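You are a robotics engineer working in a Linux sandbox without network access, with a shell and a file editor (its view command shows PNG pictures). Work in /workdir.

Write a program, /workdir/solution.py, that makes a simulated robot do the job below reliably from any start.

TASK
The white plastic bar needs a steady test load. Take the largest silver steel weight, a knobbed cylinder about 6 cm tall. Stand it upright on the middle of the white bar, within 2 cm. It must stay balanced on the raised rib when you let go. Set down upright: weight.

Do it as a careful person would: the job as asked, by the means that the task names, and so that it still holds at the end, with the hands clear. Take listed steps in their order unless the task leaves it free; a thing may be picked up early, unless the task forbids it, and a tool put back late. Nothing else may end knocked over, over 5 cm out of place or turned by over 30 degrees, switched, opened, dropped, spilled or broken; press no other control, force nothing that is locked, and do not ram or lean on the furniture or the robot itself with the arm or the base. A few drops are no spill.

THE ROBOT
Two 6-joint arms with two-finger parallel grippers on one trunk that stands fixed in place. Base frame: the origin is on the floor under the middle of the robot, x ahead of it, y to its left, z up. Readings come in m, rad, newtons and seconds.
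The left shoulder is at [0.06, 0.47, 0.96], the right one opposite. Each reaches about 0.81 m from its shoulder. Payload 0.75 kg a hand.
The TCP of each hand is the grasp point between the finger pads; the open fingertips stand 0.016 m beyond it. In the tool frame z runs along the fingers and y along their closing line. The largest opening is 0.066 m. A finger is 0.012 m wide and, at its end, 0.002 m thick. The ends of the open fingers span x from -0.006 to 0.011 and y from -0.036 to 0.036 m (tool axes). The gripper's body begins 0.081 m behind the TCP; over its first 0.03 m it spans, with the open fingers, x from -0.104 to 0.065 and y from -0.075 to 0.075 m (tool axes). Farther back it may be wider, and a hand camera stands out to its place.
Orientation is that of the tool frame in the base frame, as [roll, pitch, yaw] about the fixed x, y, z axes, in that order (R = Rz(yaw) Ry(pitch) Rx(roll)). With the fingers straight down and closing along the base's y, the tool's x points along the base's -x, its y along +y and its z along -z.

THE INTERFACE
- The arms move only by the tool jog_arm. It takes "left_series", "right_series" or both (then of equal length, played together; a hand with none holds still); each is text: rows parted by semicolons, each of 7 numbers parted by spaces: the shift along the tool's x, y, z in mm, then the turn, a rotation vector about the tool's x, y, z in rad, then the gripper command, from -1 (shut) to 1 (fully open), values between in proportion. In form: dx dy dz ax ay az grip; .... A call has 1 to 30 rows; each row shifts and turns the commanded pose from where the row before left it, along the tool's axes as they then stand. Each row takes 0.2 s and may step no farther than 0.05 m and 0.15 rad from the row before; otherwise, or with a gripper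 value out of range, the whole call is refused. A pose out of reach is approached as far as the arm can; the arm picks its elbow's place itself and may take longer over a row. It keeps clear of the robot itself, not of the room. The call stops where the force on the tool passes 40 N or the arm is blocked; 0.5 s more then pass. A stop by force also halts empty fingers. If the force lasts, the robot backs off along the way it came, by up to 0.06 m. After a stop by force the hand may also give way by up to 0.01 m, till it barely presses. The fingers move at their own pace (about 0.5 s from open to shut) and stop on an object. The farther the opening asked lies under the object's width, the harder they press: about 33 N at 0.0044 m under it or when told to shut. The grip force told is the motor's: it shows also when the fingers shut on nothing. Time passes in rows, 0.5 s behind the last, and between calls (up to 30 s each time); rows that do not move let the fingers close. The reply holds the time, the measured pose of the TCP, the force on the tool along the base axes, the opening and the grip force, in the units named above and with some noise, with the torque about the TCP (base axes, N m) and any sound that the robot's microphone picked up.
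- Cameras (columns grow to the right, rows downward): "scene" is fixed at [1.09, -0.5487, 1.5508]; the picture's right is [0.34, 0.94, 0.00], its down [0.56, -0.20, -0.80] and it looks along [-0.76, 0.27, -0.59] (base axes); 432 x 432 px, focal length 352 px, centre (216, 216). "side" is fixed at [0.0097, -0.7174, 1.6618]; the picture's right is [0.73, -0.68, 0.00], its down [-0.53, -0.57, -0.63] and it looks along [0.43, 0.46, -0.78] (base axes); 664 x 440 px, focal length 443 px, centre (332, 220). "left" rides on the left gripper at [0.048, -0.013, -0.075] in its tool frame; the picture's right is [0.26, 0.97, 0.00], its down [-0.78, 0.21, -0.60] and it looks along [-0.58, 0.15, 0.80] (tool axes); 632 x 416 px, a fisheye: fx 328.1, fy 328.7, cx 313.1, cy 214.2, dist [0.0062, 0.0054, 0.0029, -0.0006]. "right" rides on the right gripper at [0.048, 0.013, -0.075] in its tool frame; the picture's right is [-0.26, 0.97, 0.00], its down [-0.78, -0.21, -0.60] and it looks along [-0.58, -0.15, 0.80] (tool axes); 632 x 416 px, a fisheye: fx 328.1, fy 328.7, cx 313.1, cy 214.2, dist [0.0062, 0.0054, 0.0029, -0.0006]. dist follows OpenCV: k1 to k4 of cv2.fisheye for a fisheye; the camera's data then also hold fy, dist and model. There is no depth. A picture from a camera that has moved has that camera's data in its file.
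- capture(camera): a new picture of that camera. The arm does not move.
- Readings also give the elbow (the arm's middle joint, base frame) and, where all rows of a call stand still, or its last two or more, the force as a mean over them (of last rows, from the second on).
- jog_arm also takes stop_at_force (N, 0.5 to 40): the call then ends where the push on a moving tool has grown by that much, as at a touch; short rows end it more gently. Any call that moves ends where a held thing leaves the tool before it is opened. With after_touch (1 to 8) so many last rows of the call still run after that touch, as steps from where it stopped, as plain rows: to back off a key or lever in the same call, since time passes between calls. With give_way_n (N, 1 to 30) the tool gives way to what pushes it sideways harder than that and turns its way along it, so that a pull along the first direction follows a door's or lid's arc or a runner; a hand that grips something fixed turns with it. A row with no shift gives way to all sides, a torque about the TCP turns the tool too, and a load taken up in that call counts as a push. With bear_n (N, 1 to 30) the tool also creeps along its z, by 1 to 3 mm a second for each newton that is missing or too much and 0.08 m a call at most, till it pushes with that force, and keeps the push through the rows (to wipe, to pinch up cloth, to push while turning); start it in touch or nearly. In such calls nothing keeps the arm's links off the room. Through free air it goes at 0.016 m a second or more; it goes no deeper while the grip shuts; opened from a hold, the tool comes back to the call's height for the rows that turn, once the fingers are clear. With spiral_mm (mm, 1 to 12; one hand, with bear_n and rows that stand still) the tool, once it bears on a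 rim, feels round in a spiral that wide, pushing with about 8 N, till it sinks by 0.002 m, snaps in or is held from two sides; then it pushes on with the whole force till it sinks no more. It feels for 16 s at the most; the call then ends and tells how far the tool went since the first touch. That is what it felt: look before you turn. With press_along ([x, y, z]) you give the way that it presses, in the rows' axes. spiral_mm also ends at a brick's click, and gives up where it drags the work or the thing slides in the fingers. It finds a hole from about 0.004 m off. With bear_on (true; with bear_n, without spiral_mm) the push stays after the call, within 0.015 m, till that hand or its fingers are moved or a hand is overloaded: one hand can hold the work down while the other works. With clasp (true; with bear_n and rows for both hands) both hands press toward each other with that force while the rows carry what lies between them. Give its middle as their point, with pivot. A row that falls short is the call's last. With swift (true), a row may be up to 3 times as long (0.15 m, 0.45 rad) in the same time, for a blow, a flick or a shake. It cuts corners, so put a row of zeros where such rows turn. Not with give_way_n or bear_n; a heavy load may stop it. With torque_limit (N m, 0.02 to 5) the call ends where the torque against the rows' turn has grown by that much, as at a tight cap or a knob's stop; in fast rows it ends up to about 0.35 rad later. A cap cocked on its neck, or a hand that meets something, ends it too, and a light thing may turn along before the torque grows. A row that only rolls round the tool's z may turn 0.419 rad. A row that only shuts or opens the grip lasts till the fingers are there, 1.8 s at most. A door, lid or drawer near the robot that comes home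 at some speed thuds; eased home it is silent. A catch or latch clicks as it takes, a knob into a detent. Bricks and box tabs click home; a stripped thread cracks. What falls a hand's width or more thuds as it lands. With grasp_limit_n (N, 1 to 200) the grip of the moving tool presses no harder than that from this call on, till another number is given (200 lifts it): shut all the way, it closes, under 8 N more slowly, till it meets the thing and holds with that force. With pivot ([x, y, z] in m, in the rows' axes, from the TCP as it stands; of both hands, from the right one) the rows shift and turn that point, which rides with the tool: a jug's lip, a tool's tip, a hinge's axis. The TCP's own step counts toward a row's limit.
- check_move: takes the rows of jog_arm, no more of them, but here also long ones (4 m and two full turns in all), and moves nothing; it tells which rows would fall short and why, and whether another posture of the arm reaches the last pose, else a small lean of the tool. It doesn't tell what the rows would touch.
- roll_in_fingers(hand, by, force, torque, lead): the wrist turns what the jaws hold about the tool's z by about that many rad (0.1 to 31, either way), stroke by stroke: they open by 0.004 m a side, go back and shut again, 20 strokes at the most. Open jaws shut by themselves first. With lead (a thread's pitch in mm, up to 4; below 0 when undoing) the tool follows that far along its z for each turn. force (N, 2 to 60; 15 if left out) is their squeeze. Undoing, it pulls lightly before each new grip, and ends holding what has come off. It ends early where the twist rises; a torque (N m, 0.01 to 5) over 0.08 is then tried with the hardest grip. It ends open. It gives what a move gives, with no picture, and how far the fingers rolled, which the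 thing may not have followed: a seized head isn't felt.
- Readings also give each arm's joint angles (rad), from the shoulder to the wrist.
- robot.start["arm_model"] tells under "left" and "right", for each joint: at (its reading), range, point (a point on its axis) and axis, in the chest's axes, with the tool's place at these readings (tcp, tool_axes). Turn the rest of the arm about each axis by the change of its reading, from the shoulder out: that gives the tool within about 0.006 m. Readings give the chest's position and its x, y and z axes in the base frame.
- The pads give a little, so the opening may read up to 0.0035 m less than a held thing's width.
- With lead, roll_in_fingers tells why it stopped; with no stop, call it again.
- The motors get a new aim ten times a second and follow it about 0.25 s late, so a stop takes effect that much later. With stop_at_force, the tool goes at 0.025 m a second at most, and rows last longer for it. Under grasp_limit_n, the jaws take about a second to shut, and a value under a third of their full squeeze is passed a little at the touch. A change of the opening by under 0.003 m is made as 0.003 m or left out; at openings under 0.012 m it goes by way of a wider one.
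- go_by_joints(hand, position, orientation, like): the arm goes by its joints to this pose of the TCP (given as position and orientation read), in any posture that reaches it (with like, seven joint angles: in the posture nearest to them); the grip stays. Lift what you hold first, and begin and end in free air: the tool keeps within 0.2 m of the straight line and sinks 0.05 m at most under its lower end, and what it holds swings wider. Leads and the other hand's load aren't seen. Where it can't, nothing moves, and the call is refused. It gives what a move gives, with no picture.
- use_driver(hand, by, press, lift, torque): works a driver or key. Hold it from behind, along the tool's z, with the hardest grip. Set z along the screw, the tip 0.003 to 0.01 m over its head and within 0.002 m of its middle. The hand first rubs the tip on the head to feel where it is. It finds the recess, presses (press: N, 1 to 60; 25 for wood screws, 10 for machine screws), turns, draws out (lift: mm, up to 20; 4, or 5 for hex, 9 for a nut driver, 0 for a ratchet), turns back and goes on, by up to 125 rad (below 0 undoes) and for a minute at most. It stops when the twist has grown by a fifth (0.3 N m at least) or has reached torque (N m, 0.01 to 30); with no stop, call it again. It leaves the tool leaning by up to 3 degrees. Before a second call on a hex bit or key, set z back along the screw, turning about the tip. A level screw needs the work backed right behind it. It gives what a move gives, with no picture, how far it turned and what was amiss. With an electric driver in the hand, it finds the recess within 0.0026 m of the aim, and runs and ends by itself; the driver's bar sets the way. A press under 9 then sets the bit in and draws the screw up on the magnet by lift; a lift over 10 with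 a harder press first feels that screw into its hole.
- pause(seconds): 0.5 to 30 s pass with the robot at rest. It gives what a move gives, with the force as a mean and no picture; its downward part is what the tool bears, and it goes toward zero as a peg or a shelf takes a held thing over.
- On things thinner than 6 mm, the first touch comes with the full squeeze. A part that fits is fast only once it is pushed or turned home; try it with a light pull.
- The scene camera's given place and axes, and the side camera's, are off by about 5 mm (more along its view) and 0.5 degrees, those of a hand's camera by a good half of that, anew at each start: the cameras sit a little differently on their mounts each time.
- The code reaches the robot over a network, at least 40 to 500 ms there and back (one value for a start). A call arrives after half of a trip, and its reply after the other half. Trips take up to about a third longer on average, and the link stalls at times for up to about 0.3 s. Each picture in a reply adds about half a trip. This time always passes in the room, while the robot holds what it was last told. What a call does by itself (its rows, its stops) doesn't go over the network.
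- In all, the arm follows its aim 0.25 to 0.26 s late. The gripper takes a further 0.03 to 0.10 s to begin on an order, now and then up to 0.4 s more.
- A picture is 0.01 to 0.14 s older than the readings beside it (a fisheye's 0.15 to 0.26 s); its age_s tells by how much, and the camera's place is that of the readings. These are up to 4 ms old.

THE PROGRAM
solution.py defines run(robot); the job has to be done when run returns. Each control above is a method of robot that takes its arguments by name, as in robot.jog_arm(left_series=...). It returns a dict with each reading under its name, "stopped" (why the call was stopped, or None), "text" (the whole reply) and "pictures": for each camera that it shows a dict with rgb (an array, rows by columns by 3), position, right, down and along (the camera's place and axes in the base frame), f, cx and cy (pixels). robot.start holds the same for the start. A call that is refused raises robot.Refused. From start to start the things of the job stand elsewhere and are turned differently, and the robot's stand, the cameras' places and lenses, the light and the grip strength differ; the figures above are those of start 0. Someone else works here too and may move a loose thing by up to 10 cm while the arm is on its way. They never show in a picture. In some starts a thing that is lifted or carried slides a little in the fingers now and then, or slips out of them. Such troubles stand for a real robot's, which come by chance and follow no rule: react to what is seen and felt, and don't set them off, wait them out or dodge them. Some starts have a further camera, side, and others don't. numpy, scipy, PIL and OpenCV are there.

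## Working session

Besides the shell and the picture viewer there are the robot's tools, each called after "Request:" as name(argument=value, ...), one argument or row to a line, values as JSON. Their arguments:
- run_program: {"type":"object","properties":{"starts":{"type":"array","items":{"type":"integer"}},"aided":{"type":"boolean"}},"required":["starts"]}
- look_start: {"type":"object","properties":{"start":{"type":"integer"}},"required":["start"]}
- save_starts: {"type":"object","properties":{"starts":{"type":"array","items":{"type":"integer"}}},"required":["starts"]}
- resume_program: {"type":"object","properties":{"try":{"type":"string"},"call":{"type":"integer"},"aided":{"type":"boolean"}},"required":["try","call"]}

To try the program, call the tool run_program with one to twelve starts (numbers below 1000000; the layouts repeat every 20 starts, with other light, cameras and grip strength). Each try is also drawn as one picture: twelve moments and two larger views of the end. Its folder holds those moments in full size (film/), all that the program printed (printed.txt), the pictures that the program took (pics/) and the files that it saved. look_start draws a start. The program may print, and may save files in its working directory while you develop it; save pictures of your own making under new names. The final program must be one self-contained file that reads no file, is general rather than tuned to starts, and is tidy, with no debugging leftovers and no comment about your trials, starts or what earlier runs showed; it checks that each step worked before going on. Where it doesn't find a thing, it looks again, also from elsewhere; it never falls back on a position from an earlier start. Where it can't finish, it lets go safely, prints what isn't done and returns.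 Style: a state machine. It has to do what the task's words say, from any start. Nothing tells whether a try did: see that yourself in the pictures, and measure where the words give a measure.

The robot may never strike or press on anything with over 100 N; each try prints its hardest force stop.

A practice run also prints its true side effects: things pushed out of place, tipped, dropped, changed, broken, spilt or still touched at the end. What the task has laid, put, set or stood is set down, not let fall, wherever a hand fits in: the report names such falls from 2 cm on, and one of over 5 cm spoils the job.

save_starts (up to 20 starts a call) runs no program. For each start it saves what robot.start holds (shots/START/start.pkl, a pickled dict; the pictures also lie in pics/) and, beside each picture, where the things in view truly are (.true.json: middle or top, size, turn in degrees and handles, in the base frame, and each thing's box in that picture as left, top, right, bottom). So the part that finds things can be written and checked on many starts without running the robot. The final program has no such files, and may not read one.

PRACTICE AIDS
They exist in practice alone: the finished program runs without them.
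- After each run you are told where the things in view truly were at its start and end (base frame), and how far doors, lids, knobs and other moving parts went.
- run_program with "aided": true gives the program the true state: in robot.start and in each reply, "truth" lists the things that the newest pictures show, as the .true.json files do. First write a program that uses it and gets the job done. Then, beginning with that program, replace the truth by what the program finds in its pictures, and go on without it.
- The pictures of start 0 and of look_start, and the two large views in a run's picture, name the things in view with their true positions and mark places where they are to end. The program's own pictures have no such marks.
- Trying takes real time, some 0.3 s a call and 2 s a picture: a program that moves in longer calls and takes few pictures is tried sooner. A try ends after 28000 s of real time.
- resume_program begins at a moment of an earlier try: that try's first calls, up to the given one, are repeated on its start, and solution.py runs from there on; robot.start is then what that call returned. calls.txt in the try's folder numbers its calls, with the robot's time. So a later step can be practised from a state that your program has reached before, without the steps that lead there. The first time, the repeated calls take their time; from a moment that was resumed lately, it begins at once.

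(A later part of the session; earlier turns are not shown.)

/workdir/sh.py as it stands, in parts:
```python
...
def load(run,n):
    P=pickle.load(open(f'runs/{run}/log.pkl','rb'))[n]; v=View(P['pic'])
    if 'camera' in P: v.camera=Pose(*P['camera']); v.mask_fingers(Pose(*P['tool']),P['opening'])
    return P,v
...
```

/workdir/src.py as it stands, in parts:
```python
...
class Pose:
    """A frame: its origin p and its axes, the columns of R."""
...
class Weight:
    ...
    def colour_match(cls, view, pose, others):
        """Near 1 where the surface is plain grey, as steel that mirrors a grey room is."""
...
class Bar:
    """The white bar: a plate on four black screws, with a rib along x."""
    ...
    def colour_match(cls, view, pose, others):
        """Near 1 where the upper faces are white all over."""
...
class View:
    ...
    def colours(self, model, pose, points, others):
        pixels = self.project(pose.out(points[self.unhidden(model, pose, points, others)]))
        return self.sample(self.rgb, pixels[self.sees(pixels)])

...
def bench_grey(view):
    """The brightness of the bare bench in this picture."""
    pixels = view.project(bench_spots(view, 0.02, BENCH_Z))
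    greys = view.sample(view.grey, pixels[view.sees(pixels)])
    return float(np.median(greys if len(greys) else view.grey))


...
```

```bash
cd /workdir && cat vis.py && cat tail.py && cat lg.py && cat build.sh
```

```text
import collections
import enum

import cv2
import numpy as np
from scipy.spatial.transform import Rotation

UP = np.array([0.0, 0.0, 1.0])
BENCH_Z = 0.80                              # height of the bench top; the fits allow for some centimetres
WORK_AREA = ((0.20, 0.85), (-0.75, 0.75))   # x and y range in which things are sought


# ---------------------------------------------------------------- geometry

def unit(v):
    return v / np.maximum(np.linalg.norm(v, axis=-1, keepdims=True), 1e-12)


def apart(a, b):
    """The level distance between two points."""
    return float(np.linalg.norm((a - b)[:2]))


def wrapped(angle):
    return (angle + np.pi) % (2 * np.pi) - np.pi


def turn(rotvec):
    return Rotation.from_rotvec(rotvec).as_matrix()


def rotvec_of(matrix):
    return Rotation.from_matrix(matrix).as_rotvec()


def angle_between(a, b):
    return float(np.arccos(np.clip(unit(a) @ unit(b), -1, 1)))


def swing(a, b):
    """The smallest rotation that takes direction a to direction b."""
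    return turn(unit(np.cross(a, b)) * angle_between(a, b))


def ring(radius, z, count, phase=0.0):
    """Points on a level circle, and the circle's direction at each."""
    t = phase + np.arange(count) * 2 * np.pi / max(count, 1)
    return np.c_[radius * np.cos(t), radius * np.sin(t), np.full(count, z)], np.c_[-np.sin(t), np.cos(t), 0 * t]


def slab(start, way, low, high):
    """Where rays enter and leave the range from low to high."""
    way = np.where(np.abs(way) < 1e-9, 1e-9, way)
    a, b = (low - start) / way, (high - start) / way
    return np.minimum(a, b), np.maximum(a, b)


class Pose:
    """A frame: its origin p and its axes, the columns of R."""

    def __init__(self, p, R=None):
        self.p = np.array(p, float)
        self.R = np.eye(3) if R is None else np.array(R, float)

    @property
    def axis(self):
        return self.R[:, 2]

    def out(self, points):
        return points @ self.R.T + self.p

    def into(self, points):
        return (points - self.p) @ self.R

    def __matmul__(self, other):
        return Pose(self.out(other.p), self.R @ other.R)

    def inverse(self):
        return Pose(-self.p @ self.R, self.R.T)

    def shifted(self, by):
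        return Pose(self.p + by, self.R)

    def turned(self, matrix, about):
        return Pose(about + matrix @ (self.p - about), matrix @ self.R)


# ---------------------------------------------------------------- the two things
# Each has its origin in the middle of its underside and z upward.

class Weight:
    """The large knobbed cylinder."""

    RADIUS, HEIGHT = 0.019, 0.062
    SIZE, CONTRAST, MIDDLE = 0.038, 2.5, np.array([0.0, 0.0, 0.03])
    RIMS = ((0.019, 0.0005), (0.019, 0.047), (0.018, 0.048), (0.01025, 0.048),
            (0.0161, 0.0559), (0.0167, 0.0593))                                      # radius, height
    WALLS = ((0.019, 0.0005, 0.047), (0.01025, 0.048, 0.0559), (0.0163, 0.0559, 0.0593))  # radius, from, to
    SOLIDS = WALLS + ((0.018, 0.0, 0.048), (0.0117, 0.0593, 0.0607))
    TOP = np.vstack([ring(radius, 0.062, 8)[0] for radius in (0.005, 0.011)])
    AROUND = np.vstack([ring(radius, 0.0, 20)[0] for radius in (0.028, 0.038)])
    BRIGHTER = 1.5

    @classmethod
    def hides(cls, points, eye, margin):
        way = eye - points
        a = (way[:, :2] ** 2).sum(1) + 1e-12
        b = (points[:, :2] * way[:, :2]).sum(1)
        hidden = np.zeros(len(points), bool)
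        for radius, low, high in cls.SOLIDS:
            half = np.sqrt(np.maximum(b * b - a * ((points[:, :2] ** 2).sum(1) - (radius + margin) ** 2), 0))
            near, far = slab(points[:, 2], way[:, 2], low - margin, high + margin)
            hidden |= np.maximum(np.maximum(near, (-b - half) / a), 0) < np.minimum(far, (-b + half) / a)
        return hidden

    @classmethod
    def edges(cls, eye, spacing):
        facing = np.arctan2(eye[1], eye[0])
        parts = [ring(radius, z, int(2 * np.pi * radius / spacing), facing) for radius, z in cls.RIMS]
        for radius, low, high in cls.WALLS:
            limb = np.arccos(min(1.0, radius / max(np.hypot(eye[0], eye[1]), 1e-6)))
            z = np.arange(low + spacing / 2, high, spacing)[:, None]
            for t in (facing - limb, facing + limb):
                parts.append((ring(radius, 0.0, 1, t)[0] + z * UP, np.tile(UP, (len(z), 1))))
        return np.vstack([p for p, _ in parts]), np.vstack([w for _, w in parts])

    @classmethod
    def colour_match(cls, view, pose, others):
        """Near 1 where the surface is plain grey, as steel that mirrors a grey room is."""
        skin = np.vstack([ring(cls.RADIUS, z, 16)[0] for z in (0.008, 0.018, 0.028, 0.038)] + [cls.TOP])
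        colours = view.colours(cls, pose, skin, others)
        if len(colours) < 8:
            return 0.0
        tint = np.ptp(colours / view.cast, axis=1) / (colours.mean(1) + 25)
        return float(np.clip(1.6 - 4.0 * tint.mean(), 0, 1))


class Bar:
    """The white bar: a plate on four black screws, with a rib along x."""

    HEIGHT, RIB_HALF_WIDTH = 0.037, 0.006
    SIZE, CONTRAST, MIDDLE = 0.068, 8.0, np.array([0.0, 0.0, 0.02])
    SOLIDS = np.array([[[-0.0595, -0.03375, 0.0092], [0.0595, 0.03375, 0.0187]],
                       [[-0.0508, -RIB_HALF_WIDTH, 0.0187], [0.0508, RIB_HALF_WIDTH, HEIGHT]]])
    SCREWS = np.array([[i * 0.0543, j * 0.0285, 0.0187] for i in (-1, 1) for j in (-1, 1)])
    TOP = np.array([[x, y, z] for x in np.linspace(-0.046, 0.046, 9) for y, z in (
        (-0.029, 0.019), (-0.018, 0.019), (0.0, 0.037), (0.018, 0.019), (0.029, 0.019))])
    AROUND = ring(1.0, 0.0, 32)[0] * [0.092, 0.066, 0.0]
    BRIGHTER = 2.4

    @classmethod
    def hides(cls, points, eye, margin):
        hidden = np.zeros(len(points), bool)
        for low, high in cls.SOLIDS:
            near, far = slab(points, eye - points, low - margin, high + margin)
            hidden |= np.maximum(near.max(1), 0) < far.min(1)
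        return hidden

    @classmethod
    def edges(cls, eye, spacing):
        head, around = ring(0.002, 0.0, int(np.clip(0.025 / spacing, 2, 10)))
        parts = [(screw + head, around) for screw in cls.SCREWS]
        for low, high in cls.SOLIDS:
            for axis in range(3):
                count = max(1, int((high[axis] - low[axis]) / spacing))
                along = low[axis] + (np.arange(count) + 0.5) / count * (high[axis] - low[axis])
                for one, other in ((low, low), (low, high), (high, low), (high, high)):
                    line = np.empty((count, 3))
                    line[:, axis], line[:, axis - 1], line[:, axis - 2] = along, one[axis - 1], other[axis - 2]
                    parts.append((line, np.tile(np.eye(3)[axis], (count, 1))))
        return np.vstack([p for p, _ in parts]), np.vstack([w for _, w in parts])

    @classmethod
    def colour_match(cls, view, pose, others):
        """Near 1 where the upper faces are white all over."""
        colours = view.colours(cls, pose, cls.TOP, others)
        if len(colours) < 5:
            return 0.0
        light = (colours / view.cast).min(1)
        return float(np.mean(light > max(0.55 * np.percentile(light, 90), 100)))


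# ---------------------------------------------------------------- pictures

class View:
    """One picture with its camera."""

    PAD = 120

    def __init__(self, picture):
        self.rgb = picture["rgb"].astype(np.float32)
        axes = np.c_[picture["right"], picture["down"], picture["along"]]
        self.camera = Pose(picture["position"], Rotation.from_matrix(axes).as_matrix())
        self.focal = np.array([picture["f"], picture.get("fy", picture["f"])])
        self.centre = np.array([picture["cx"], picture["cy"]]) - 0.5
        self.dist = list(picture["dist"]) if picture.get("model") == "fisheye" else None
        self.grey = cv2.GaussianBlur(self.rgb.mean(2), (0, 0), 0.6)
        usual = np.median(self.rgb[::4, ::4].reshape(-1, 3), axis=0) + 1
        self.cast = usual / usual.mean()
        self.free = np.zeros(self.grey.shape, np.uint8)
        self.free[3:-3, 3:-3] = 1
        self.fields = {}

    def mask_fingers(self, tool, opening):
        """Leaves out the pixels that the hand's own fingers cover."""
        for side in (-1, 1):
            tip, root = ([[x, side * (opening / 2 + y), z] for x in xs for y in (0.0005, thick)]
                         for xs, thick, z in (((-0.005, 0.007), 0.003, 0.016), ((-0.025, 0.02), 0.035, -0.05)))
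            sections = [np.array(tip) * (1 - t) + np.array(root) * t for t in np.linspace(0, 1, 6)]
            for pair in zip(sections, sections[1:]):
                pixels = np.round(self.project(tool.out(np.vstack(pair)))).astype(np.int32)
                cv2.fillConvexPoly(self.free, cv2.convexHull(pixels), 0)

    def project(self, points):
        q = self.camera.into(points)
        if self.dist is None:
            return q[..., :2] / np.maximum(q[..., 2:], 1e-3) * self.focal + self.centre
        off = np.maximum(np.hypot(q[..., 0], q[..., 1]), 1e-9)
        angle = np.minimum(np.arctan2(off, q[..., 2]), 1.6)
        bent = angle * np.polyval(self.dist[::-1] + [1.0], angle * angle)
        return q[..., :2] * (bent / off)[..., None] * self.focal + self.centre

    def rays(self, pixels):
        xy = (pixels - self.centre) / self.focal
        if self.dist is None:
            return unit(np.c_[xy, np.ones(len(xy))]) @ self.camera.R.T
        angle = bent = np.maximum(np.linalg.norm(xy, axis=1), 1e-9)
        for _ in range(5):
            angle = bent / np.polyval(self.dist[::-1] + [1.0], angle * angle)
        return np.c_[xy * (np.sin(angle) / bent)[:, None], np.cos(angle)] @ self.camera.R.T

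    def pixel_size(self, point):
        return max(np.linalg.norm(point - self.camera.p), 0.05) / self.focal[0]

    @staticmethod
    def sample(image, pixels, mode=cv2.INTER_LINEAR):
        shape = pixels.shape[:-1] + image.shape[2:]
        if not pixels.size:
            return np.zeros(shape, image.dtype)
        return cv2.remap(image, pixels.reshape(len(pixels), -1, 2).astype(np.float32), None, mode).reshape(shape)

    def sees(self, pixels):
        return self.sample(self.free, pixels, cv2.INTER_NEAREST) > 0

    def unhidden(self, model, pose, points, others):
        shown = ~model.hides(points, pose.into(self.camera.p), -0.0003)
        for other, place in others:
            shown &= ~other.hides(place.into(pose.out(points)), place.into(self.camera.p), 0.001)
        return shown

    def colours(self, model, pose, points, others):
        pixels = self.project(pose.out(points[self.unhidden(model, pose, points, others)]))
        return self.sample(self.rgb, pixels[self.sees(pixels)])

    def outline(self, model, pose, spacing=4.0, others=()):
        """The model's visible edge points, their pixels, and the direction across the edge at each."""
        points, ways = model.edges(pose.into(self.camera.p), spacing * self.pixel_size(pose.p))
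        shown = self.unhidden(model, pose, points, others)
        points, ways = pose.out(points[shown]), ways[shown] @ pose.R.T
        pixels = self.project(points)
        along = self.project(points + 1e-4 * ways) - pixels
        return points, pixels, unit(along[:, ::-1] * [-1, 1])

    def field(self, shrink, contrast):
        """The edge directions of the shrunk picture as doubled angles, so that their sign doesn't count."""
        if (shrink, contrast) not in self.fields:
            grey = cv2.GaussianBlur(self.grey, (0, 0), 0.5 * shrink)[::shrink, ::shrink]
            gx, gy = (cv2.Sobel(grey, cv2.CV_32F, *order, scale=1 / 8) for order in ((1, 0), (0, 1)))
            gain = self.free[::shrink, ::shrink] / (gx * gx + gy * gy + contrast ** 2)
            both = np.dstack([(gx * gx - gy * gy) * gain, 2 * gx * gy * gain])
            self.fields[shrink, contrast] = np.pad(both, ((self.PAD,) * 2, (self.PAD,) * 2, (0, 0)))
        return self.fields[shrink, contrast]

    def nearest_edges(self, pixels, normals, reach, length):
        """For each outline pixel: how far off the likeliest edge lies, and how clear it is (0 to 1)."""
        steps = np.arange(-np.ceil(2 * reach) - 2, np.ceil(2 * reach) + 2.1, 0.5)
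        across = pixels[:, None] + steps[:, None] * normals[:, None]
        along = (normals[:, ::-1] * [-1, 1])[:, None]
        profile = sum(self.sample(self.grey, across + k * along) for k in np.linspace(-length, length, 5)) / 5
        slope = np.abs(profile[:, 3:] - profile[:, :-3])
        before, here, after = slope[:, :-2], slope[:, 1:-1], slope[:, 2:]
        offset = steps[2:-3] + 0.25 + 0.25 * (after - before) / np.maximum(2 * here - before - after, 1e-3)
        clearness = here ** 2 / (here ** 2 + 12.0) * ((here >= before) & (here > after))
        merit = clearness * here ** 0.3 * np.exp(-0.5 * (offset / reach) ** 2)
        best = np.arange(len(pixels)), merit.argmax(1)
        return np.clip(offset[best], -3 * reach, 3 * reach), clearness[best]


# ---------------------------------------------------------------- finding things in a picture

class Match:
    """A pose of a model, how well the picture bears it out (0 to 1), and the share of it that is in view."""

    def __init__(self, pose, score=0.0, seen=0.0):
        self.pose, self.score, self.seen = pose, score, seen


def best_of(matches, fallback=None):
    return max(matches, key=lambda m: m.score, default=Match(fallback))


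def shares(pixels, normals):
    """Weights for outline points such that edges which fall on each other in the picture count once."""
    between = pixels[:, None] - pixels
    across = (between * normals[:, None]).sum(2) ** 2
    along = (between ** 2).sum(2) - across
    return 1 / (np.exp(-across / 4.5 - along / 18) * (normals @ normals.T) ** 2 + 1e-9).sum(1)


def fit(view, model, pose, anchor, slack, others=()):
    """Pulls the model's outline onto the picture's edges. The pose is tied to anchor by slack (m, rad)."""
    stiffness = np.repeat(np.array(slack, float) ** -2, 3)
    length = np.clip(0.05 * model.SIZE / view.pixel_size(pose.p), 1.5, 3.0)
    for reach in (4, 3, 2, 2, 1.5, 1, 1):
        points, pixels, normals = view.outline(model, pose, others=others)
        seen = view.sees(pixels)
        if seen.sum() < 12:
            return Match(pose)
        points, pixels, normals = points[seen], pixels[seen], normals[seen]
        offset, clearness = view.nearest_edges(pixels, normals, reach, length)
        middle = pose.out(model.MIDDLE)
        motions = np.array([np.broadcast_to(a, points.shape) for a in np.eye(3)]
                           + [np.cross(a, points - middle) for a in np.eye(3)])
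        jacobian = ((view.project(points + 1e-5 * motions) - pixels) * normals).sum(2).T / 1e-5
        strayed = np.r_[middle - anchor.out(model.MIDDLE), rotvec_of(pose.R @ anchor.R.T)]
        step = np.zeros(6)
        for _ in range(4):
            trust = clearness / (1 + ((offset - jacobian @ step) / (0.6 * reach)) ** 2) ** 2
            step = np.linalg.solve(jacobian.T @ (jacobian * trust[:, None]) + np.diag(stiffness),
                                   jacobian.T @ (trust * offset) - stiffness * strayed)
        pose = pose.turned(turn(step[3:]), middle).shifted(step[:3])
    share = shares(pixels, normals)
    on_edges = np.sum(share * clearness * np.exp(-0.5 * ((offset - jacobian @ step) / 0.7) ** 2)) / (share.sum() + 3)
    return Match(pose, float(on_edges) * model.colour_match(view, pose, others), float(seen.mean()))


def slide(view, model, pose, reach, others=(), peaks=2):
    """Slides the model's outline over the picture by up to reach (m) and gives the best places."""
    pixel = view.pixel_size(pose.p)
    shrink = int(np.clip(round(model.SIZE / pixel / 35), 1, 6))
    span = int(np.clip(reach / pixel / shrink, 2, view.PAD // 2 - 1))
    _, pixels, normals = view.outline(model, pose, 2.5 * shrink, others)
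    field = view.field(shrink, model.CONTRAST)
    cells = np.round(pixels / shrink).astype(int) + view.PAD - span
    inside = ((cells >= 0) & (cells + 2 * span < field.shape[1::-1])).all(1)
    seen = view.sees(pixels)
    if seen.sum() < 8:
        return []
    cells, (nx, ny) = cells[inside], normals[inside].T
    windows = np.lib.stride_tricks.sliding_window_view(field, (2 * span + 1, 2 * span + 1), (0, 1))
    score = np.einsum("nk,nkij->ij", np.c_[nx * nx - ny * ny, 2 * nx * ny].astype(np.float32),
                      windows[cells[:, 1], cells[:, 0]]) / len(pixels)
    rows, columns = np.nonzero(score >= cv2.dilate(score, np.ones((3, 3))))
    middle = pixels[seen].mean(0)
    found = []
    for k in np.argsort(-score[rows, columns])[:peaks]:
        before, after = view.rays(np.array([middle, middle + shrink * (np.array([columns[k], rows[k]]) - span)]))
        moved = pose.turned(swing(before, after), view.camera.p)
        found.append(Match(Pose(moved.p, pose.R), float(score[rows[k], columns[k]])))
    return found


def distinct(matches, apart, count):
    """The best matches that lie some way apart from each other."""
    kept = []
    for match in sorted(matches, key=lambda m: -m.score):
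        if all(np.linalg.norm(match.pose.p - k.pose.p) + 0.05 * np.linalg.norm(match.pose.R - k.pose.R) > apart
               for k in kept):
            kept.append(match)
            if len(kept) == count:
                break
    return kept


def track(view, model, guess, reach, lean, others=()):
    """Finds a thing that is known to about reach (m) and lean (rad)."""
    middle = guess.out(model.MIDDLE)
    sight, depth = unit(middle - view.camera.p), np.linalg.norm(middle - view.camera.p)
    slack = (reach, lean)
    leans = [np.zeros(3)] + ([s * lean * a for a in np.eye(3) for s in (-1, 1)] if lean > 0.03 else [])
    depths = np.linspace(-reach, reach, 2 * int(np.ceil(reach / (0.04 * depth))) + 1)
    rough = [m for d in depths for r in leans
             for m in slide(view, model, guess.turned(turn(r), middle).shifted(d * sight), reach, others)]
    rough = [m for r in distinct(rough, 0.002, 8) for m in slide(view, model, r.pose, 0.0, others, 1)]
    best = best_of(fit(view, model, pose, guess, slack, others) for pose in [guess] + [m.pose for m in rough])
    dice = np.random.default_rng(0)
    for _ in range(8):
        shaken = best.pose.turned(turn(dice.normal(0, min(lean, 0.03), 3)), best.pose.out(model.MIDDLE))
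        shaken = shaken.shifted(dice.normal(0, 3 * view.pixel_size(middle), 3))
        best = best_of([best, fit(view, model, shaken, guess, slack, others)])
    return best


def bench_spots(view, step, z):
    """Points of a grid over the bench that the picture shows from above."""
    (x0, x1), (y0, y1) = WORK_AREA
    spots = np.array([[x, y, z] for x in np.arange(x0, x1, step) for y in np.arange(y0, y1, step)])
    pixels = view.project(spots + 0.03 * UP)
    height, width = view.grey.shape
    shown = ((pixels > 0) & (pixels < [width, height])).all(1)
    return spots[shown & (unit(view.camera.p - spots)[:, 2] > 0.2)]


def onto_level(view, model, pose, z):
    """The pose moved along the line of sight until its origin lies at height z."""
    sight = pose.out(model.MIDDLE) - view.camera.p
    return pose.shifted(sight * (z - pose.p[2]) / min(sight[2], -1e-3))


def bench_grey(view):
    """The brightness of the bare bench in this picture."""
    pixels = view.project(bench_spots(view, 0.02, BENCH_Z))
    greys = view.sample(view.grey, pixels[view.sees(pixels)])
    return float(np.median(greys if len(greys) else view.grey))


def stands_out(view, model, pose, bench):
    """Near 1 for a thing that has bare bench around it and a top that is brighter than the bench."""
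    around, top = (view.colours(model, pose, points, ()).mean(1) for points in (model.AROUND, model.TOP))
    if len(around) < 6 or len(top) < 3:
        return 0.0
    bare = np.mean((np.abs(around - np.median(around)) < 0.3 * bench) & (around < 1.9 * bench))
    brighter = np.percentile(top, 70) / max(np.median(around), 10)
    return float(np.clip(0.3 + bare, 0, 1) * np.clip(brighter / model.BRIGHTER, 0, 1))


def seek(view, model, seeds, reach, count=10):
    """Tries the model near each seed pose and gives the fitted matches, best first."""
    on_hand = view.dist is not None
    bench = bench_grey(view)
    rough = []
    for seed in seeds:
        for match in slide(view, model, seed, reach):
            match.pose = onto_level(view, model, match.pose, seed.p[2])
            if np.linalg.norm(match.pose.p - seed.p) < 1.5 * reach:
                match.score *= stands_out(view, model, match.pose, bench)
                rough.append(match)
    slack = (0.015, 0.07) if on_hand else (0.005, 0.015)
    fits = [fit(view, model, m.pose, m.pose, slack) for m in distinct(rough, 0.012, 2 * count)]
    if on_hand:
        fits = [track(view, model, m.pose, 0.012, 0.06) for m in distinct(fits, 0.03, 3)]
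    for match in fits:
        match.score *= stands_out(view, model, match.pose, bench)
    return distinct([m for m in fits if m.seen > 0.5], 0.03, count)


def levels(view):
    """Heights at which the bench may seem to lie: a hand's camera is less sure of its pose."""
    return [BENCH_Z] if view.dist is None else [BENCH_Z - 0.018, BENCH_Z, BENCH_Z + 0.018]


def seek_weight(view):
    return seek(view, Weight, [Pose(spot) for z in levels(view) for spot in bench_spots(view, 0.045, z)], 0.035)


def seek_bar(view):
    """Tries the bar, turned every way, on each white patch of about its size."""
    light = cv2.GaussianBlur((view.rgb / view.cast).min(2), (0, 0), 1.0)
    patches = []
    for level in (110, 150, 190):
        _, _, stats, middles = cv2.connectedComponentsWithStats((light > level).astype(np.uint8))
        for area, ray in zip(stats[1:, cv2.CC_STAT_AREA], view.rays(middles[1:])):
            if ray[2] < -0.2:
                spot = view.camera.p + ray * (BENCH_Z + 0.02 - view.camera.p[2]) / ray[2]
                size = area * view.pixel_size(spot) ** 2 / (0.008 * -ray[2] + 0.002)
                within = all(low < c < high for c, (low, high) in zip(spot, WORK_AREA))
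                if within and 0.3 < size < 2.0 and all(np.linalg.norm(spot - p) > 0.015 for p in patches):
                    patches.append(spot)
    seeds = [onto_level(view, Bar, Pose(spot - Bar.MIDDLE, turn(yaw * UP)), z)
             for spot in patches for z in levels(view) for yaw in np.arange(18) * np.pi / 18]
    return seek(view, Bar, seeds, 0.025)


# ==== practice logging
import pickle as _pk, time as _tm
_T=[];_P=[];_S={}
def _o(*a): _T.append(' '.join(map(str,a)))
def _mm(v): return (np.asarray(v)*1000).round(1).tolist()
class _Robot:
    def __init__(s,r): s.r=r; s.start=r.start; s.Refused=r.Refused; s.truth(r.start)
    def truth(s,rep):
        for t in rep.get('truth') or []:
            if t['name']=='500 g test weight': _S['w']=np.array(t['centre']);_S['t']=t.get('tilt')
            if t['name']=='white bar': _S['b']=np.array(t['centre']);_S['y']=t.get('yaw')
    def capture(s,camera):
        rep=s.r.capture(camera=camera); s.truth(rep); _S['n']=_S.get('n',0)+1
        _P.append(dict(cam=camera,pic=rep['pictures'][camera],truth=rep.get('truth'),calls=[]))
        _o('  pic',len(_P)-1,camera,'call',_S['n'],*(['TRUE w',_S['w'],'tilt',_S['t'],'w-seat',((_S['w']-_S['b'])*1000-[0,0,50]).round().tolist(),'bar',_S['b'],_S['y']] if rep.get('truth') else []))
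        return rep
    def __getattr__(s,n):
        f=getattr(s.r,n)
        def g(**k):
            rep=f(**k); _S['n']=_S.get('n',0)+1; _S['rep']=rep
            for l in rep.get('text','').split('\n'):
                if 'reach' in l or 'sound' in l or 'heard' in l or 'stopped' in l or 'thud' in l: _o('  !!',l)
            return rep
        return g
def _wrap(owner,name,after):
    f=owner[name] if isinstance(owner,dict) else getattr(owner,name)
    def g(*a,**k):
        r=None
        try:
            r=f(*a,**k); return r
        finally: after(r,*a,**k)
    if isinstance(owner,dict): owner[name]=g
    else: setattr(owner,name,g)
def _moved(r,a,goal,*x):
    rep=_S['rep']; s,b=a.posture(a.reading)
    _o('  move',a.side[0],'t',rep['clock'],'at',a.reading.p.round(3).tolist(),'miss',_mm(a.reading.p-goal.p),'lead',_mm(a.aim.p-a.reading.p),'rot',np.degrees(rotvec_of(a.pose.R@goal.R.T)).round(1).tolist(),'st %.3f bend %.0f'%(s,np.degrees(b)),'F',np.round(rep[a.side+'_contact_force']).tolist(),'w',a.opening,'j',np.round(rep[a.side+'_joint angles'][4:],2).tolist())
_wrap(Arm,'move',_moved)
_wrap(Arm,'set_grip',lambda r,a,o:_o('  grip',round(o,4),'->',a.opening,_S['rep'][a.side+'_grip_force']))
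def _looked(v,a):
    _P[-1].update(camera=(v.camera.p,v.camera.R),tool=(a.pose.p,a.pose.R),opening=a.opening); v.n=len(_P)-1
_wrap(Arm,'look',_looked)
def _tracked(m,view,model,guess,reach,lean,others=()):
    if _S.get('seek'): return
    _o('    track',model.__name__,'reach %.3f lean %.2f score %.2f seen %.2f'%(reach,lean,m.score,m.seen),'shift',_mm(m.pose.p-guess.p),'turn %.1f'%np.degrees(angle_between(m.pose.axis,guess.axis)))
    if hasattr(view,'n'): _P[view.n]['calls'].append((model.__name__,(guess.p,guess.R),reach,lean,(m.pose.p,m.pose.R),m.score))
_wrap(globals(),'track',_tracked)
def _seekwrap(f):
    def g(view,model,*a,**k):
        _S['seek']=1; r=f(view,model,*a,**k); _S['seek']=0
        _o('    seek',model.__name__,[(round(m.score,2),m.pose.p.round(3).tolist()) for m in r[:3]]); return r
    return g
seek=_seekwrap(seek)
def _barseen(r,j,view):
    if r: _o('    rel',_mm(j.bar.into(j.weight.out(Weight.MIDDLE))-[0,0,.067]),'tilt %.1f'%np.degrees(angle_between(j.weight.axis,UP)),'trim',np.degrees(rotvec_of(j.arm.trim)).round(1).tolist())
_wrap(Job,'see_bar',_barseen)
_wrap(Job,'see_held_weight',lambda r,j,v:r and _o('    held',_mm(j.held.out(GRASP_HEIGHT*UP)),'axis',j.held.axis.round(3).tolist()))
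_SEQ=[]
def _state(r,j,n=None):
    _SEQ.append(n); x=''
    if n=='plan': x='%s pitch %.0f swerve %.0f stop %s'%(j.arm.side,np.degrees(j.stance.pitch),np.degrees(j.stance.swerve),None if j.stopover is None else j.stopover.round(3)); _SEQ[-1]+='(%s%.0f/%.0f%s)'%(j.arm.side[0],np.degrees(j.stance.pitch),np.degrees(j.stance.swerve),'' if j.stopover is None else ' relay')
    _o('STATE',n,'->',r,x)
for _s in State:
    if hasattr(Job,_s.name.lower()) : _wrap(Job,_s.name.lower(),lambda r,j,n=_s.name.lower():_state(r,j,n))
def run(robot):
    try: Job(_Robot(robot)).run()
    finally:
        open('out.txt','w').write('\n'.join(_T)); _pk.dump(_P,open('log.pkl','wb')); print(' '.join(_SEQ))
import sys,re
# compact view of a practice log: lg.py run first last
L=open(f'runs/{sys.argv[1]}/out.txt').read().split('\n'); out=[]; cur=''
for l in L:
    l=l.replace('.0,',',').replace('.0]',']').replace(', ',',')
    s=l.strip()
    if s.startswith('move'):
        m=re.match(r'move (\w) t (\S+) at (\S+) miss (\S+) lead (\S+) rot (\S+) st (\S+) bend (\S+) F (\S+) w (\S+)',s)
        r=lambda x:'['+','.join('%.0f'%float(v) for v in x[1:-1].split(','))+']'
        out.append(f"{m[1]} {m[3]} miss{r(m[4])} lead{r(m[5])} rot{r(m[6])} F{m[9]}")
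    elif s.startswith('pic'):
        m=re.match(r'pic (\d+) (\w+) call (\d+)(?: TRUE w .* tilt (\S+) w-seat (\S+) bar)?',s)
        t=f" | p{m[1]}c{m[3]}"+('' if m[2] in('left','right') else m[2])+(f" T{m[5]}{m[4]}°" if m[4] else '')
        if out and '|' not in out[-1] and not out[-1].startswith('STATE'): out[-1]+=t
        else: out.append(t)
    elif s.startswith('track'):
        m=re.match(r'track (\w)\w+ reach (\S+) lean \S+ score (\S+) seen (\S+) shift (\S+)',s)
        out[-1]+=f" {m[1]}{m[3][1:]}"+(f"/{m[4][1:]}" if m[1]=='B' else '')+f"~{max(abs(float(v)) for v in m[5][1:-1].split(',')):.0f}"
    elif s.startswith('held'): 
        m=re.match(r'held (\S+)',s); out[-1]+=' h'+'['+','.join('%.0f'%float(v) for v in m[1][1:-1].split(','))+']'
    elif s.startswith('rel'): m=re.match(r'rel (\S+) tilt (\S+)',s); out[-1]+=f" rel{m[1]}{m[2]}°"
    elif s.startswith('seek'): out.append('  '+s[:s.find('])',s.find('])')+2)+2])
    else: out.append(s)
a=int(sys.argv[2]) if len(sys.argv)>2 else 0; b=int(sys.argv[3]) if len(sys.argv)>3 else 999
for i,l in enumerate(out):
    if a<=i<b or (a<0 and i>=len(out)+a): print(i,l)
#!/bin/sh
cd /workdir; cat vis.py job.py > src.py
if [ "$1" = final ]; then cp src.py solution.py; else cat src.py tail.py > solution.py; fi
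python3 -c "import solution"
```

```bash
cd /workdir && python3 lg.py 010_start48 | grep -n STATE; python3 lg.py 010_start48 25 75
```

```text
13:12 STATE survey -> State.PLAN
17:16 STATE plan -> State.APPROACH right pitch 40 swerve 0 stop [ 0.427 -0.002  0.804]
25:24 STATE approach -> State.GRASP
27:26 STATE grasp -> State.CARRY
31:30 STATE carry -> State.SET_ASIDE
44:43 STATE set_aside -> State.PLAN
47:46 STATE plan -> State.APPROACH left pitch 45 swerve -12 stop None
56:55 STATE approach -> State.GRASP
58:57 STATE grasp -> State.CARRY
63:62 STATE carry -> State.ALIGN
66:65 STATE align -> State.LOWER
70:69 STATE lower -> State.RECOVER
77:76 STATE recover -> State.CARRY
85:84 STATE carry -> State.SET_ASIDE
98:97 STATE set_aside -> State.PLAN
99:98 STATE plan -> State.APPROACH left pitch 50 swerve -12 stop None
108:107 STATE approach -> State.GRASP
110:109 STATE grasp -> State.CARRY
115:114 STATE carry -> State.ALIGN
118:117 STATE align -> State.LOWER
122:121 STATE lower -> State.RECOVER
129:128 STATE recover -> State.CARRY
133:132 STATE carry -> State.SET_ASIDE
143:142 STATE set_aside -> State.PLAN
144:143 STATE plan -> State.APPROACH left pitch 50 swerve -12 stop None
153:152 STATE approach -> State.GRASP
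155:154 STATE grasp -> State.CARRY
160:159 STATE carry -> State.ALIGN
163:162 STATE align -> State.LOWER
167:166 STATE lower -> State.RECOVER
174:173 STATE recover -> State.CARRY
178:177 STATE carry -> State.SET_ASIDE
189:188 STATE set_aside -> State.PLAN
190:189 STATE plan -> State.APPROACH left pitch 50 swerve -12 stop None
199:198 STATE approach -> State.GRASP
201:200 STATE grasp -> State.CARRY
206:205 STATE carry -> State.ALIGN
209:208 STATE align -> State.LOWER
214:213 STATE lower -> State.RECOVER
221:220 STATE recover -> State.CARRY
228:227 STATE carry -> State.SET_ASIDE
241:240 STATE set_aside -> State.PLAN
242:241 STATE plan -> State.APPROACH left pitch 50 swerve -12 stop None
251:250 STATE approach -> State.GRASP
253:252 STATE grasp -> State.CARRY
258:257 STATE carry -> State.ALIGN
261:260 STATE align -> State.LOWER
265:264 STATE lower -> State.RECOVER
272:271 STATE recover -> State.CARRY
283:282 STATE set_aside -> State.PLAN
284:283 STATE give_up -> None
25 grip 0.0 -> 0.0373 25.0 | p12c22 T[-21,-198,-37]0° W.60~2 h[1,2,-0]
26 STATE grasp -> State.CARRY
27 r [0.471,-0.071,0.858] miss[-6,-5,-35] lead[6,6,32] rot[-2,2,-0] F[-0,-2,-17]
28 r [0.472,-0.07,0.892] miss[1,1,-1] lead[4,5,33] rot[-2,2,-0] F[-0,-2,-16] | p13c25 T[-26,-201,19]2° W.65~1 h[0,2,-0]
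29 r [0.433,-0,0.915] miss[4,2,27] lead[1,4,6] rot[-1,0,-0] F[-13,-17,-6] | p14c27 T[-65,-131,42]0° W.66~1 h[1,2,-0]
30 STATE carry -> State.SET_ASIDE
31 r [0.434,0.002,0.906] miss[1,2,5] lead[-0,1,1] rot[-1,-0,-0] F[3,3,2]
32 r [0.434,0.002,0.892] miss[-0,0,1] lead[-0,1,-1] rot[-0,-0,-0] F[3,3,2]
33 r [0.434,0.002,0.877] miss[-0,0,-0] lead[-0,1,-0] rot[-0,-0,-0] F[3,3,3]
34 r [0.434,0.002,0.861] miss[-0,-0,-1] lead[0,1,0] rot[-1,-0,-0] F[3,4,2]
35 r [0.434,0.003,0.848] miss[0,1,-1] lead[-0,0,1] rot[-1,-0,-0] F[2,4,2]
36 r [0.434,0.003,0.843] miss[-0,0,1] lead[-0,0,-0] rot[-0,-0,-0] F[3,3,3]
37 r [0.434,0.003,0.838] miss[0,0,-0] lead[-0,0,0] rot[-0,0,-0] F[2,2,1]
38 r [0.435,0.004,0.837] miss[0,0,2] lead[-1,-0,-2] rot[-0,-0,-0] F[2,3,5]
39 r [0.435,0.005,0.837] miss[1,1,4] lead[-1,-2,-6] rot[0,-0,-0] F[1,1,6]
40 r [0.436,0.006,0.836] miss[1,1,4] lead[-2,-2,-10] rot[0,-1,-0] F[-2,-2,9]
41 grip 0.066 -> 0.066 0.0
42 r [0.397,-0.042,0.874] miss[-1,-1,-22] lead[-1,-1,12] rot[-1,0,-0] F[11,12,-7] | p15c40 T[-61,-126,-37]0° W.71~2
43 STATE set_aside -> State.PLAN
44 r [0.396,-0.045,0.933] miss[-2,-3,-5] lead[1,2,17] rot[-2,1,-0] F[-1,-2,-10]
45 r [0.36,-0.468,1.088] miss[1,2,8] lead[0,-0,9] rot[1,0,-0] F[-0,1,-8]
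46 STATE plan -> State.APPROACH left pitch 45 swerve -12 stop None
47 grip 0.066 -> 0.066 0.0
48 l [0.39,0.095,1.008] miss[-0,1,8] lead[0,-2,-6] rot[-0,-0,0] F[-2,2,5]
49 l [0.391,0.092,0.907] miss[1,-3,1] lead[-1,1,-7] rot[-1,-1,-0] F[1,0,4] | p16c46 T[-61,-126,-37]0° W.72~3
50 l [0.412,0.042,0.883] miss[-1,3,-5] lead[1,-2,-2] rot[0,0,-0] F[-10,11,2] | p17c48 T[-61,-126,-37]0° W.73~1
51 l [0.414,0.038,0.888] miss[-1,-0,-1] lead[1,-2,-1] rot[0,0,0] F[-8,9,3] | p18c50 T[-61,-126,-37]0° W.72~1
52 l [0.422,0.022,0.865] miss[0,0,0] lead[1,-2,-2] rot[0,-0,-0] F[-8,10,6] | p19c52 T[-61,-126,-37]0° W.68~0
53 l [0.426,0.011,0.847] miss[-1,-0,0] lead[2,-2,-2] rot[0,-0,-0] F[-8,10,7] | p20c54 T[-61,-126,-37]0° W.67~0
54 l [0.433,0.002,0.835] miss[1,-0,1] lead[1,-2,-3] rot[0,-0,-0] F[-10,10,7] | p21c56 T[-61,-126,-37]0° W.61~0
55 STATE approach -> State.GRASP
56 grip 0.0 -> 0.0376 24.9 | p22c58 T[-62,-127,-37]0° W.57~2 h[2,-3,-0]
57 STATE grasp -> State.CARRY
58 l [0.428,0.008,0.853] miss[-6,6,-39] lead[6,-7,36] rot[3,2,-0] F[0,-1,-15]
59 l [0.429,0.006,0.892] miss[1,-2,-0] lead[5,-5,36] rot[3,2,-0] F[0,0,-16] | p23c61 T[-68,-122,19]2° W.59~1 h[2,-3,-0]
60 l [0.453,0.081,0.901] miss[2,-5,11] lead[3,0,26] rot[2,2,-1] F[16,-13,-12] | p24c63 T[-44,-47,27]1° W.65~0 h[2,-3,-0]
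61 l [0.473,0.166,0.892] miss[-1,-1,4] lead[4,1,22] rot[1,2,-1] F[16,-10,-11] | p25c65 T[-24,38,19]1° W.70~1 h[1,-3,-0]
62 STATE carry -> State.ALIGN
63  | p26c66 T[-24,38,19]1° W.71~0 h[2,-3,-0] B.73/.77~10 rel[37.7,22.9,18.9]1.4°
64 l [0.497,0.133,0.905] miss[1,4,16] lead[4,-3,6] rot[-0,0,-0] F[-14,8,-1] | p27c68 T[0,5,32]1° W.62~0 h[2,-3,-1] B.84/.29~1 rel[6,-0.9,31.8]3.3°
65 STATE align -> State.LOWER
66  | p28c69 T[1,4,32]1° W.62~0 h[2,-3,-1] B.84/.28~0 rel[6.1,-1.1,31.8]3.6°
67 l [0.496,0.128,0.894] miss[-0,-0,1] lead[4,-3,5] rot[-1,1,-0] F[-11,7,2] | p29c71 T[-1,0,21]1° W.67~1 h[2,-3,-0] B.50/.41~0 rel[-0,-0.1,20.7]1.9°
68 l [0.498,0.126,0.888] miss[2,-2,3] lead[2,-1,2] rot[-0,0,-0] F[-3,3,2] | p30c73 T[2,-2,15]2° W.66~0 h[2,-3,-1] B.29/.42~0
69 STATE lower -> State.RECOVER
70  | p31c74 T[1,-2,15]2°
71  | p32c75scene T[1,-2,15]2°
72  | p33c76side T[1,-2,15]2°
73   seek Bar [(0.4,[0.592,-0.309,0.798]),(0.37,[0.608,-0.271,0.801])
74   seek Bar [(0.43,[0.5,0.128,0.801]),(0.17,[0.475,0.104,0.799])
```

```bash
cd /workdir && cat sh.py; export OMP_NUM_THREADS=1; python3 sh.py 010_start48:26,28,29,30
```

```text
from src import *; from dev import *
import sys
def load(run,n):
    P=pickle.load(open(f'runs/{run}/log.pkl','rb'))[n]; v=View(P['pic'])
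    if 'camera' in P: v.camera=Pose(*P['camera']); v.mask_fingers(Pose(*P['tool']),P['opening'])
    return P,v
if __name__=='__main__':
    ims=[];lab=[]
    for a in sys.argv[1:]:
        run,ns=a.split(':')
        for n in ns.split(','):
            P,v=load(run,int(n)); im=(255*(v.rgb[...,::-1]/255)**.75).astype(np.uint8).copy(); best={}
            for name,g,r,l,p,s in P['calls']:
                if s>=best.get(name,(0,))[0]: best[name]=(s,Pose(*p))
            for name,(s,p) in best.items():
                for q in v.outline(globals()[name],p,7)[1]: cv2.circle(im,tuple(np.round(q*16).astype(int)),12,(0,0,255),-1,cv2.LINE_AA,4)
            ims.append(im[::-1,::-1].copy() if 'camera' in P else im); lab.append(f'{run} {n} '+' '.join('%s %.2f'%(k[0],x[0]) for k,x in best.items()))
    mont(ims,'v/sh.png',min(3,len(ims)) if len(ims)!=4 else 2,1,lab)
```

View /workdir/v/sh.png

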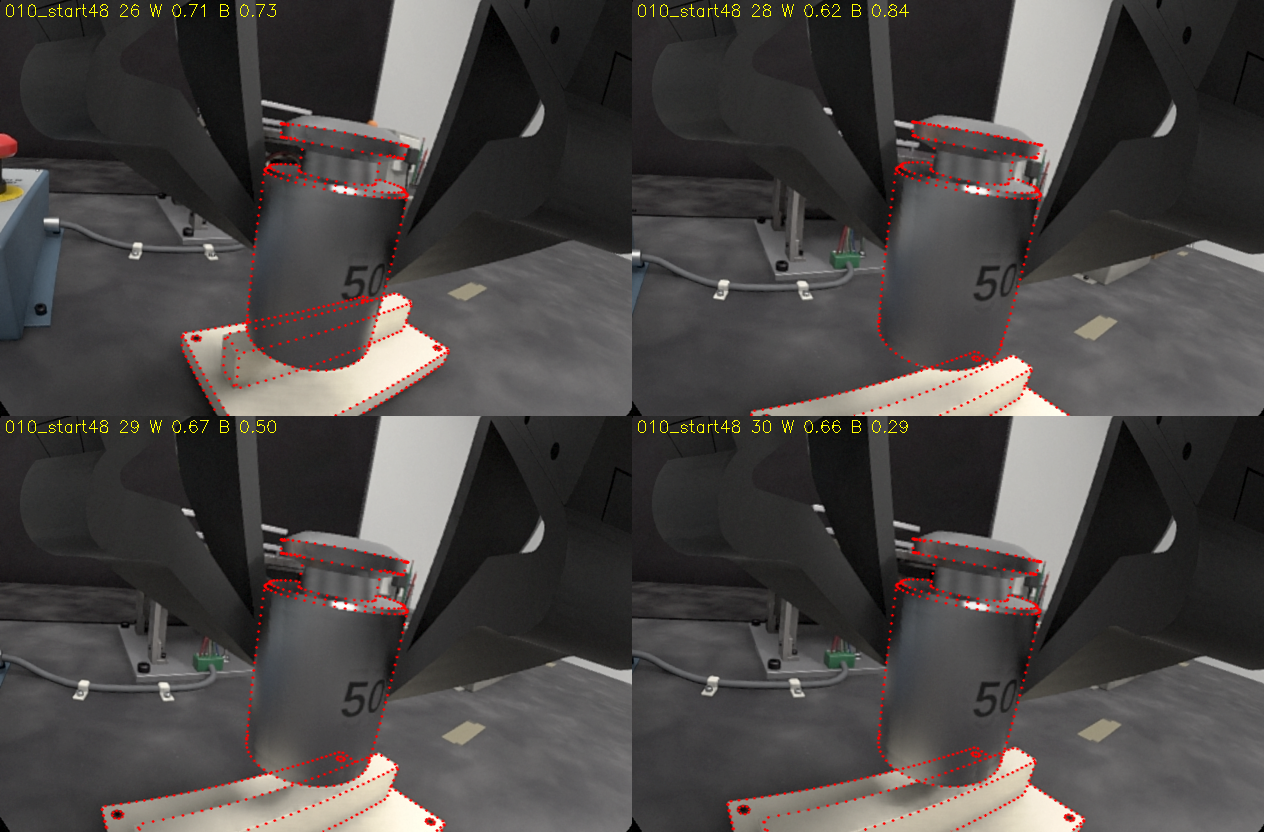

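```bash
cd /workdir && export OMP_NUM_THREADS=1; cat > t1.py <<'E'
from sh import *
for a in sys.argv[1:]:
    run,ns=a.split(':')
    for n in ns.split(','):
        P,v=load(run,int(n))
        w=[Pose(*c[4]) for c in P['calls'] if c[0]=='Weight'][-1]
        for c in P['calls']:
            if c[0]=='Bar':
                p=Pose(*c[4]); col=v.colours(Bar,p,Bar.TOP,[(Weight,w)])
                print(run,n,round(c[5],2),round(Bar.colour_match(v,p,[(Weight,w)]),2),np.sort((col/v.cast).min(1)).round().astype(int).tolist(),round(bench_grey(v)))
E
python3 t1.py 010_start48:28,29,30; for s in 28 13 10 11; do echo == $s; python3 lg.py 010_start$s | grep -B3 'lower -> State.RECOVER'; done
```

```text
010_start48 28 0.84 1.0 [121, 126, 151, 157, 159, 159, 166, 172, 185, 189, 211, 220] 62
010_start48 29 0.5 0.62 [94, 101, 107, 116, 116, 134, 143, 143, 151, 165, 204, 216, 222] 62
010_start48 30 0.29 0.38 [61, 76, 78, 89, 93, 101, 101, 111, 128, 188, 202, 205, 217] 56
== 28
87  | p37c81 T[-5,6,32]7° W.59~0 h[4,-2,-2] B.79/.22~0 rel[3.1,2.5,30.1]7.6°
88 l [0.499,0.125,0.892] miss[-0,1,-2] lead[4,-2,5] rot[0,0,-0] F[-11,8,3] | p38c83 T[-3,4,18]6° W.61~1 h[5,-2,-2] B.44/.37~3 rel[3.7,2.1,18]6.9°
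89 l [0.501,0.122,0.885] miss[0,-0,0] lead[4,-2,5] rot[6,4,-0] F[-15,9,-2] | p39c85 T[-2,2,11]1° W.63~0 h[5,-2,-2] B.33/.51~3
90 STATE lower -> State.RECOVER
== 13
70 l [0.505,0.122,0.883] miss[2,-3,6] lead[-0,1,-2] rot[2,1,0] F[1,1,1] | p32c78 T[2,-3,14]1° W.60~0 h[2,-4,2] B.59/.38~1 rel[-5.6,-2.5,14.9]1.7°
71 l [0.503,0.124,0.878] miss[-0,-3,1] lead[0,4,-3] rot[3,0,-0] F[2,-1,1] | p33c80 T[0,0,8]1° W.58~0 h[2,-4,2] B.46/.49~2 rel[-1.7,0.3,8.8]1.7°
72 l [0.504,0.125,0.874] miss[0,-0,-0] lead[0,4,-3] rot[3,0,-0] F[2,-0,1] | p34c82 T[1,2,4]1° W.59~0 h[2,-4,2] B.35/.53~1
73 STATE lower -> State.RECOVER
== 10
== 11
86 l [0.559,0.146,0.906] miss[1,-0,2] lead[3,-0,3] rot[0,0,0] F[-6,3,2] | p34c80 T[0,0,25]2° W.63~1 h[1,-1,-1] B.70/.37~1 rel[-0.4,-0.2,25.5]2.3°
87 l [0.561,0.144,0.9] miss[2,-2,4] lead[1,1,-1] rot[-0,-0,-0] F[2,-0,1] | p35c82 T[1,-2,19]2° W.50~1 h[1,-1,0] B.60/.38~1 rel[-2.9,-2.1,18.8]1.5°
88 l [0.559,0.145,0.892] miss[-0,-1,0] lead[2,3,-1] rot[-0,-0,0] F[1,-0,1] | p36c84 T[-1,-2,12]3° W.52~1 h[2,-1,-1] B.25/.47~2
89 STATE lower -> State.RECOVER
```

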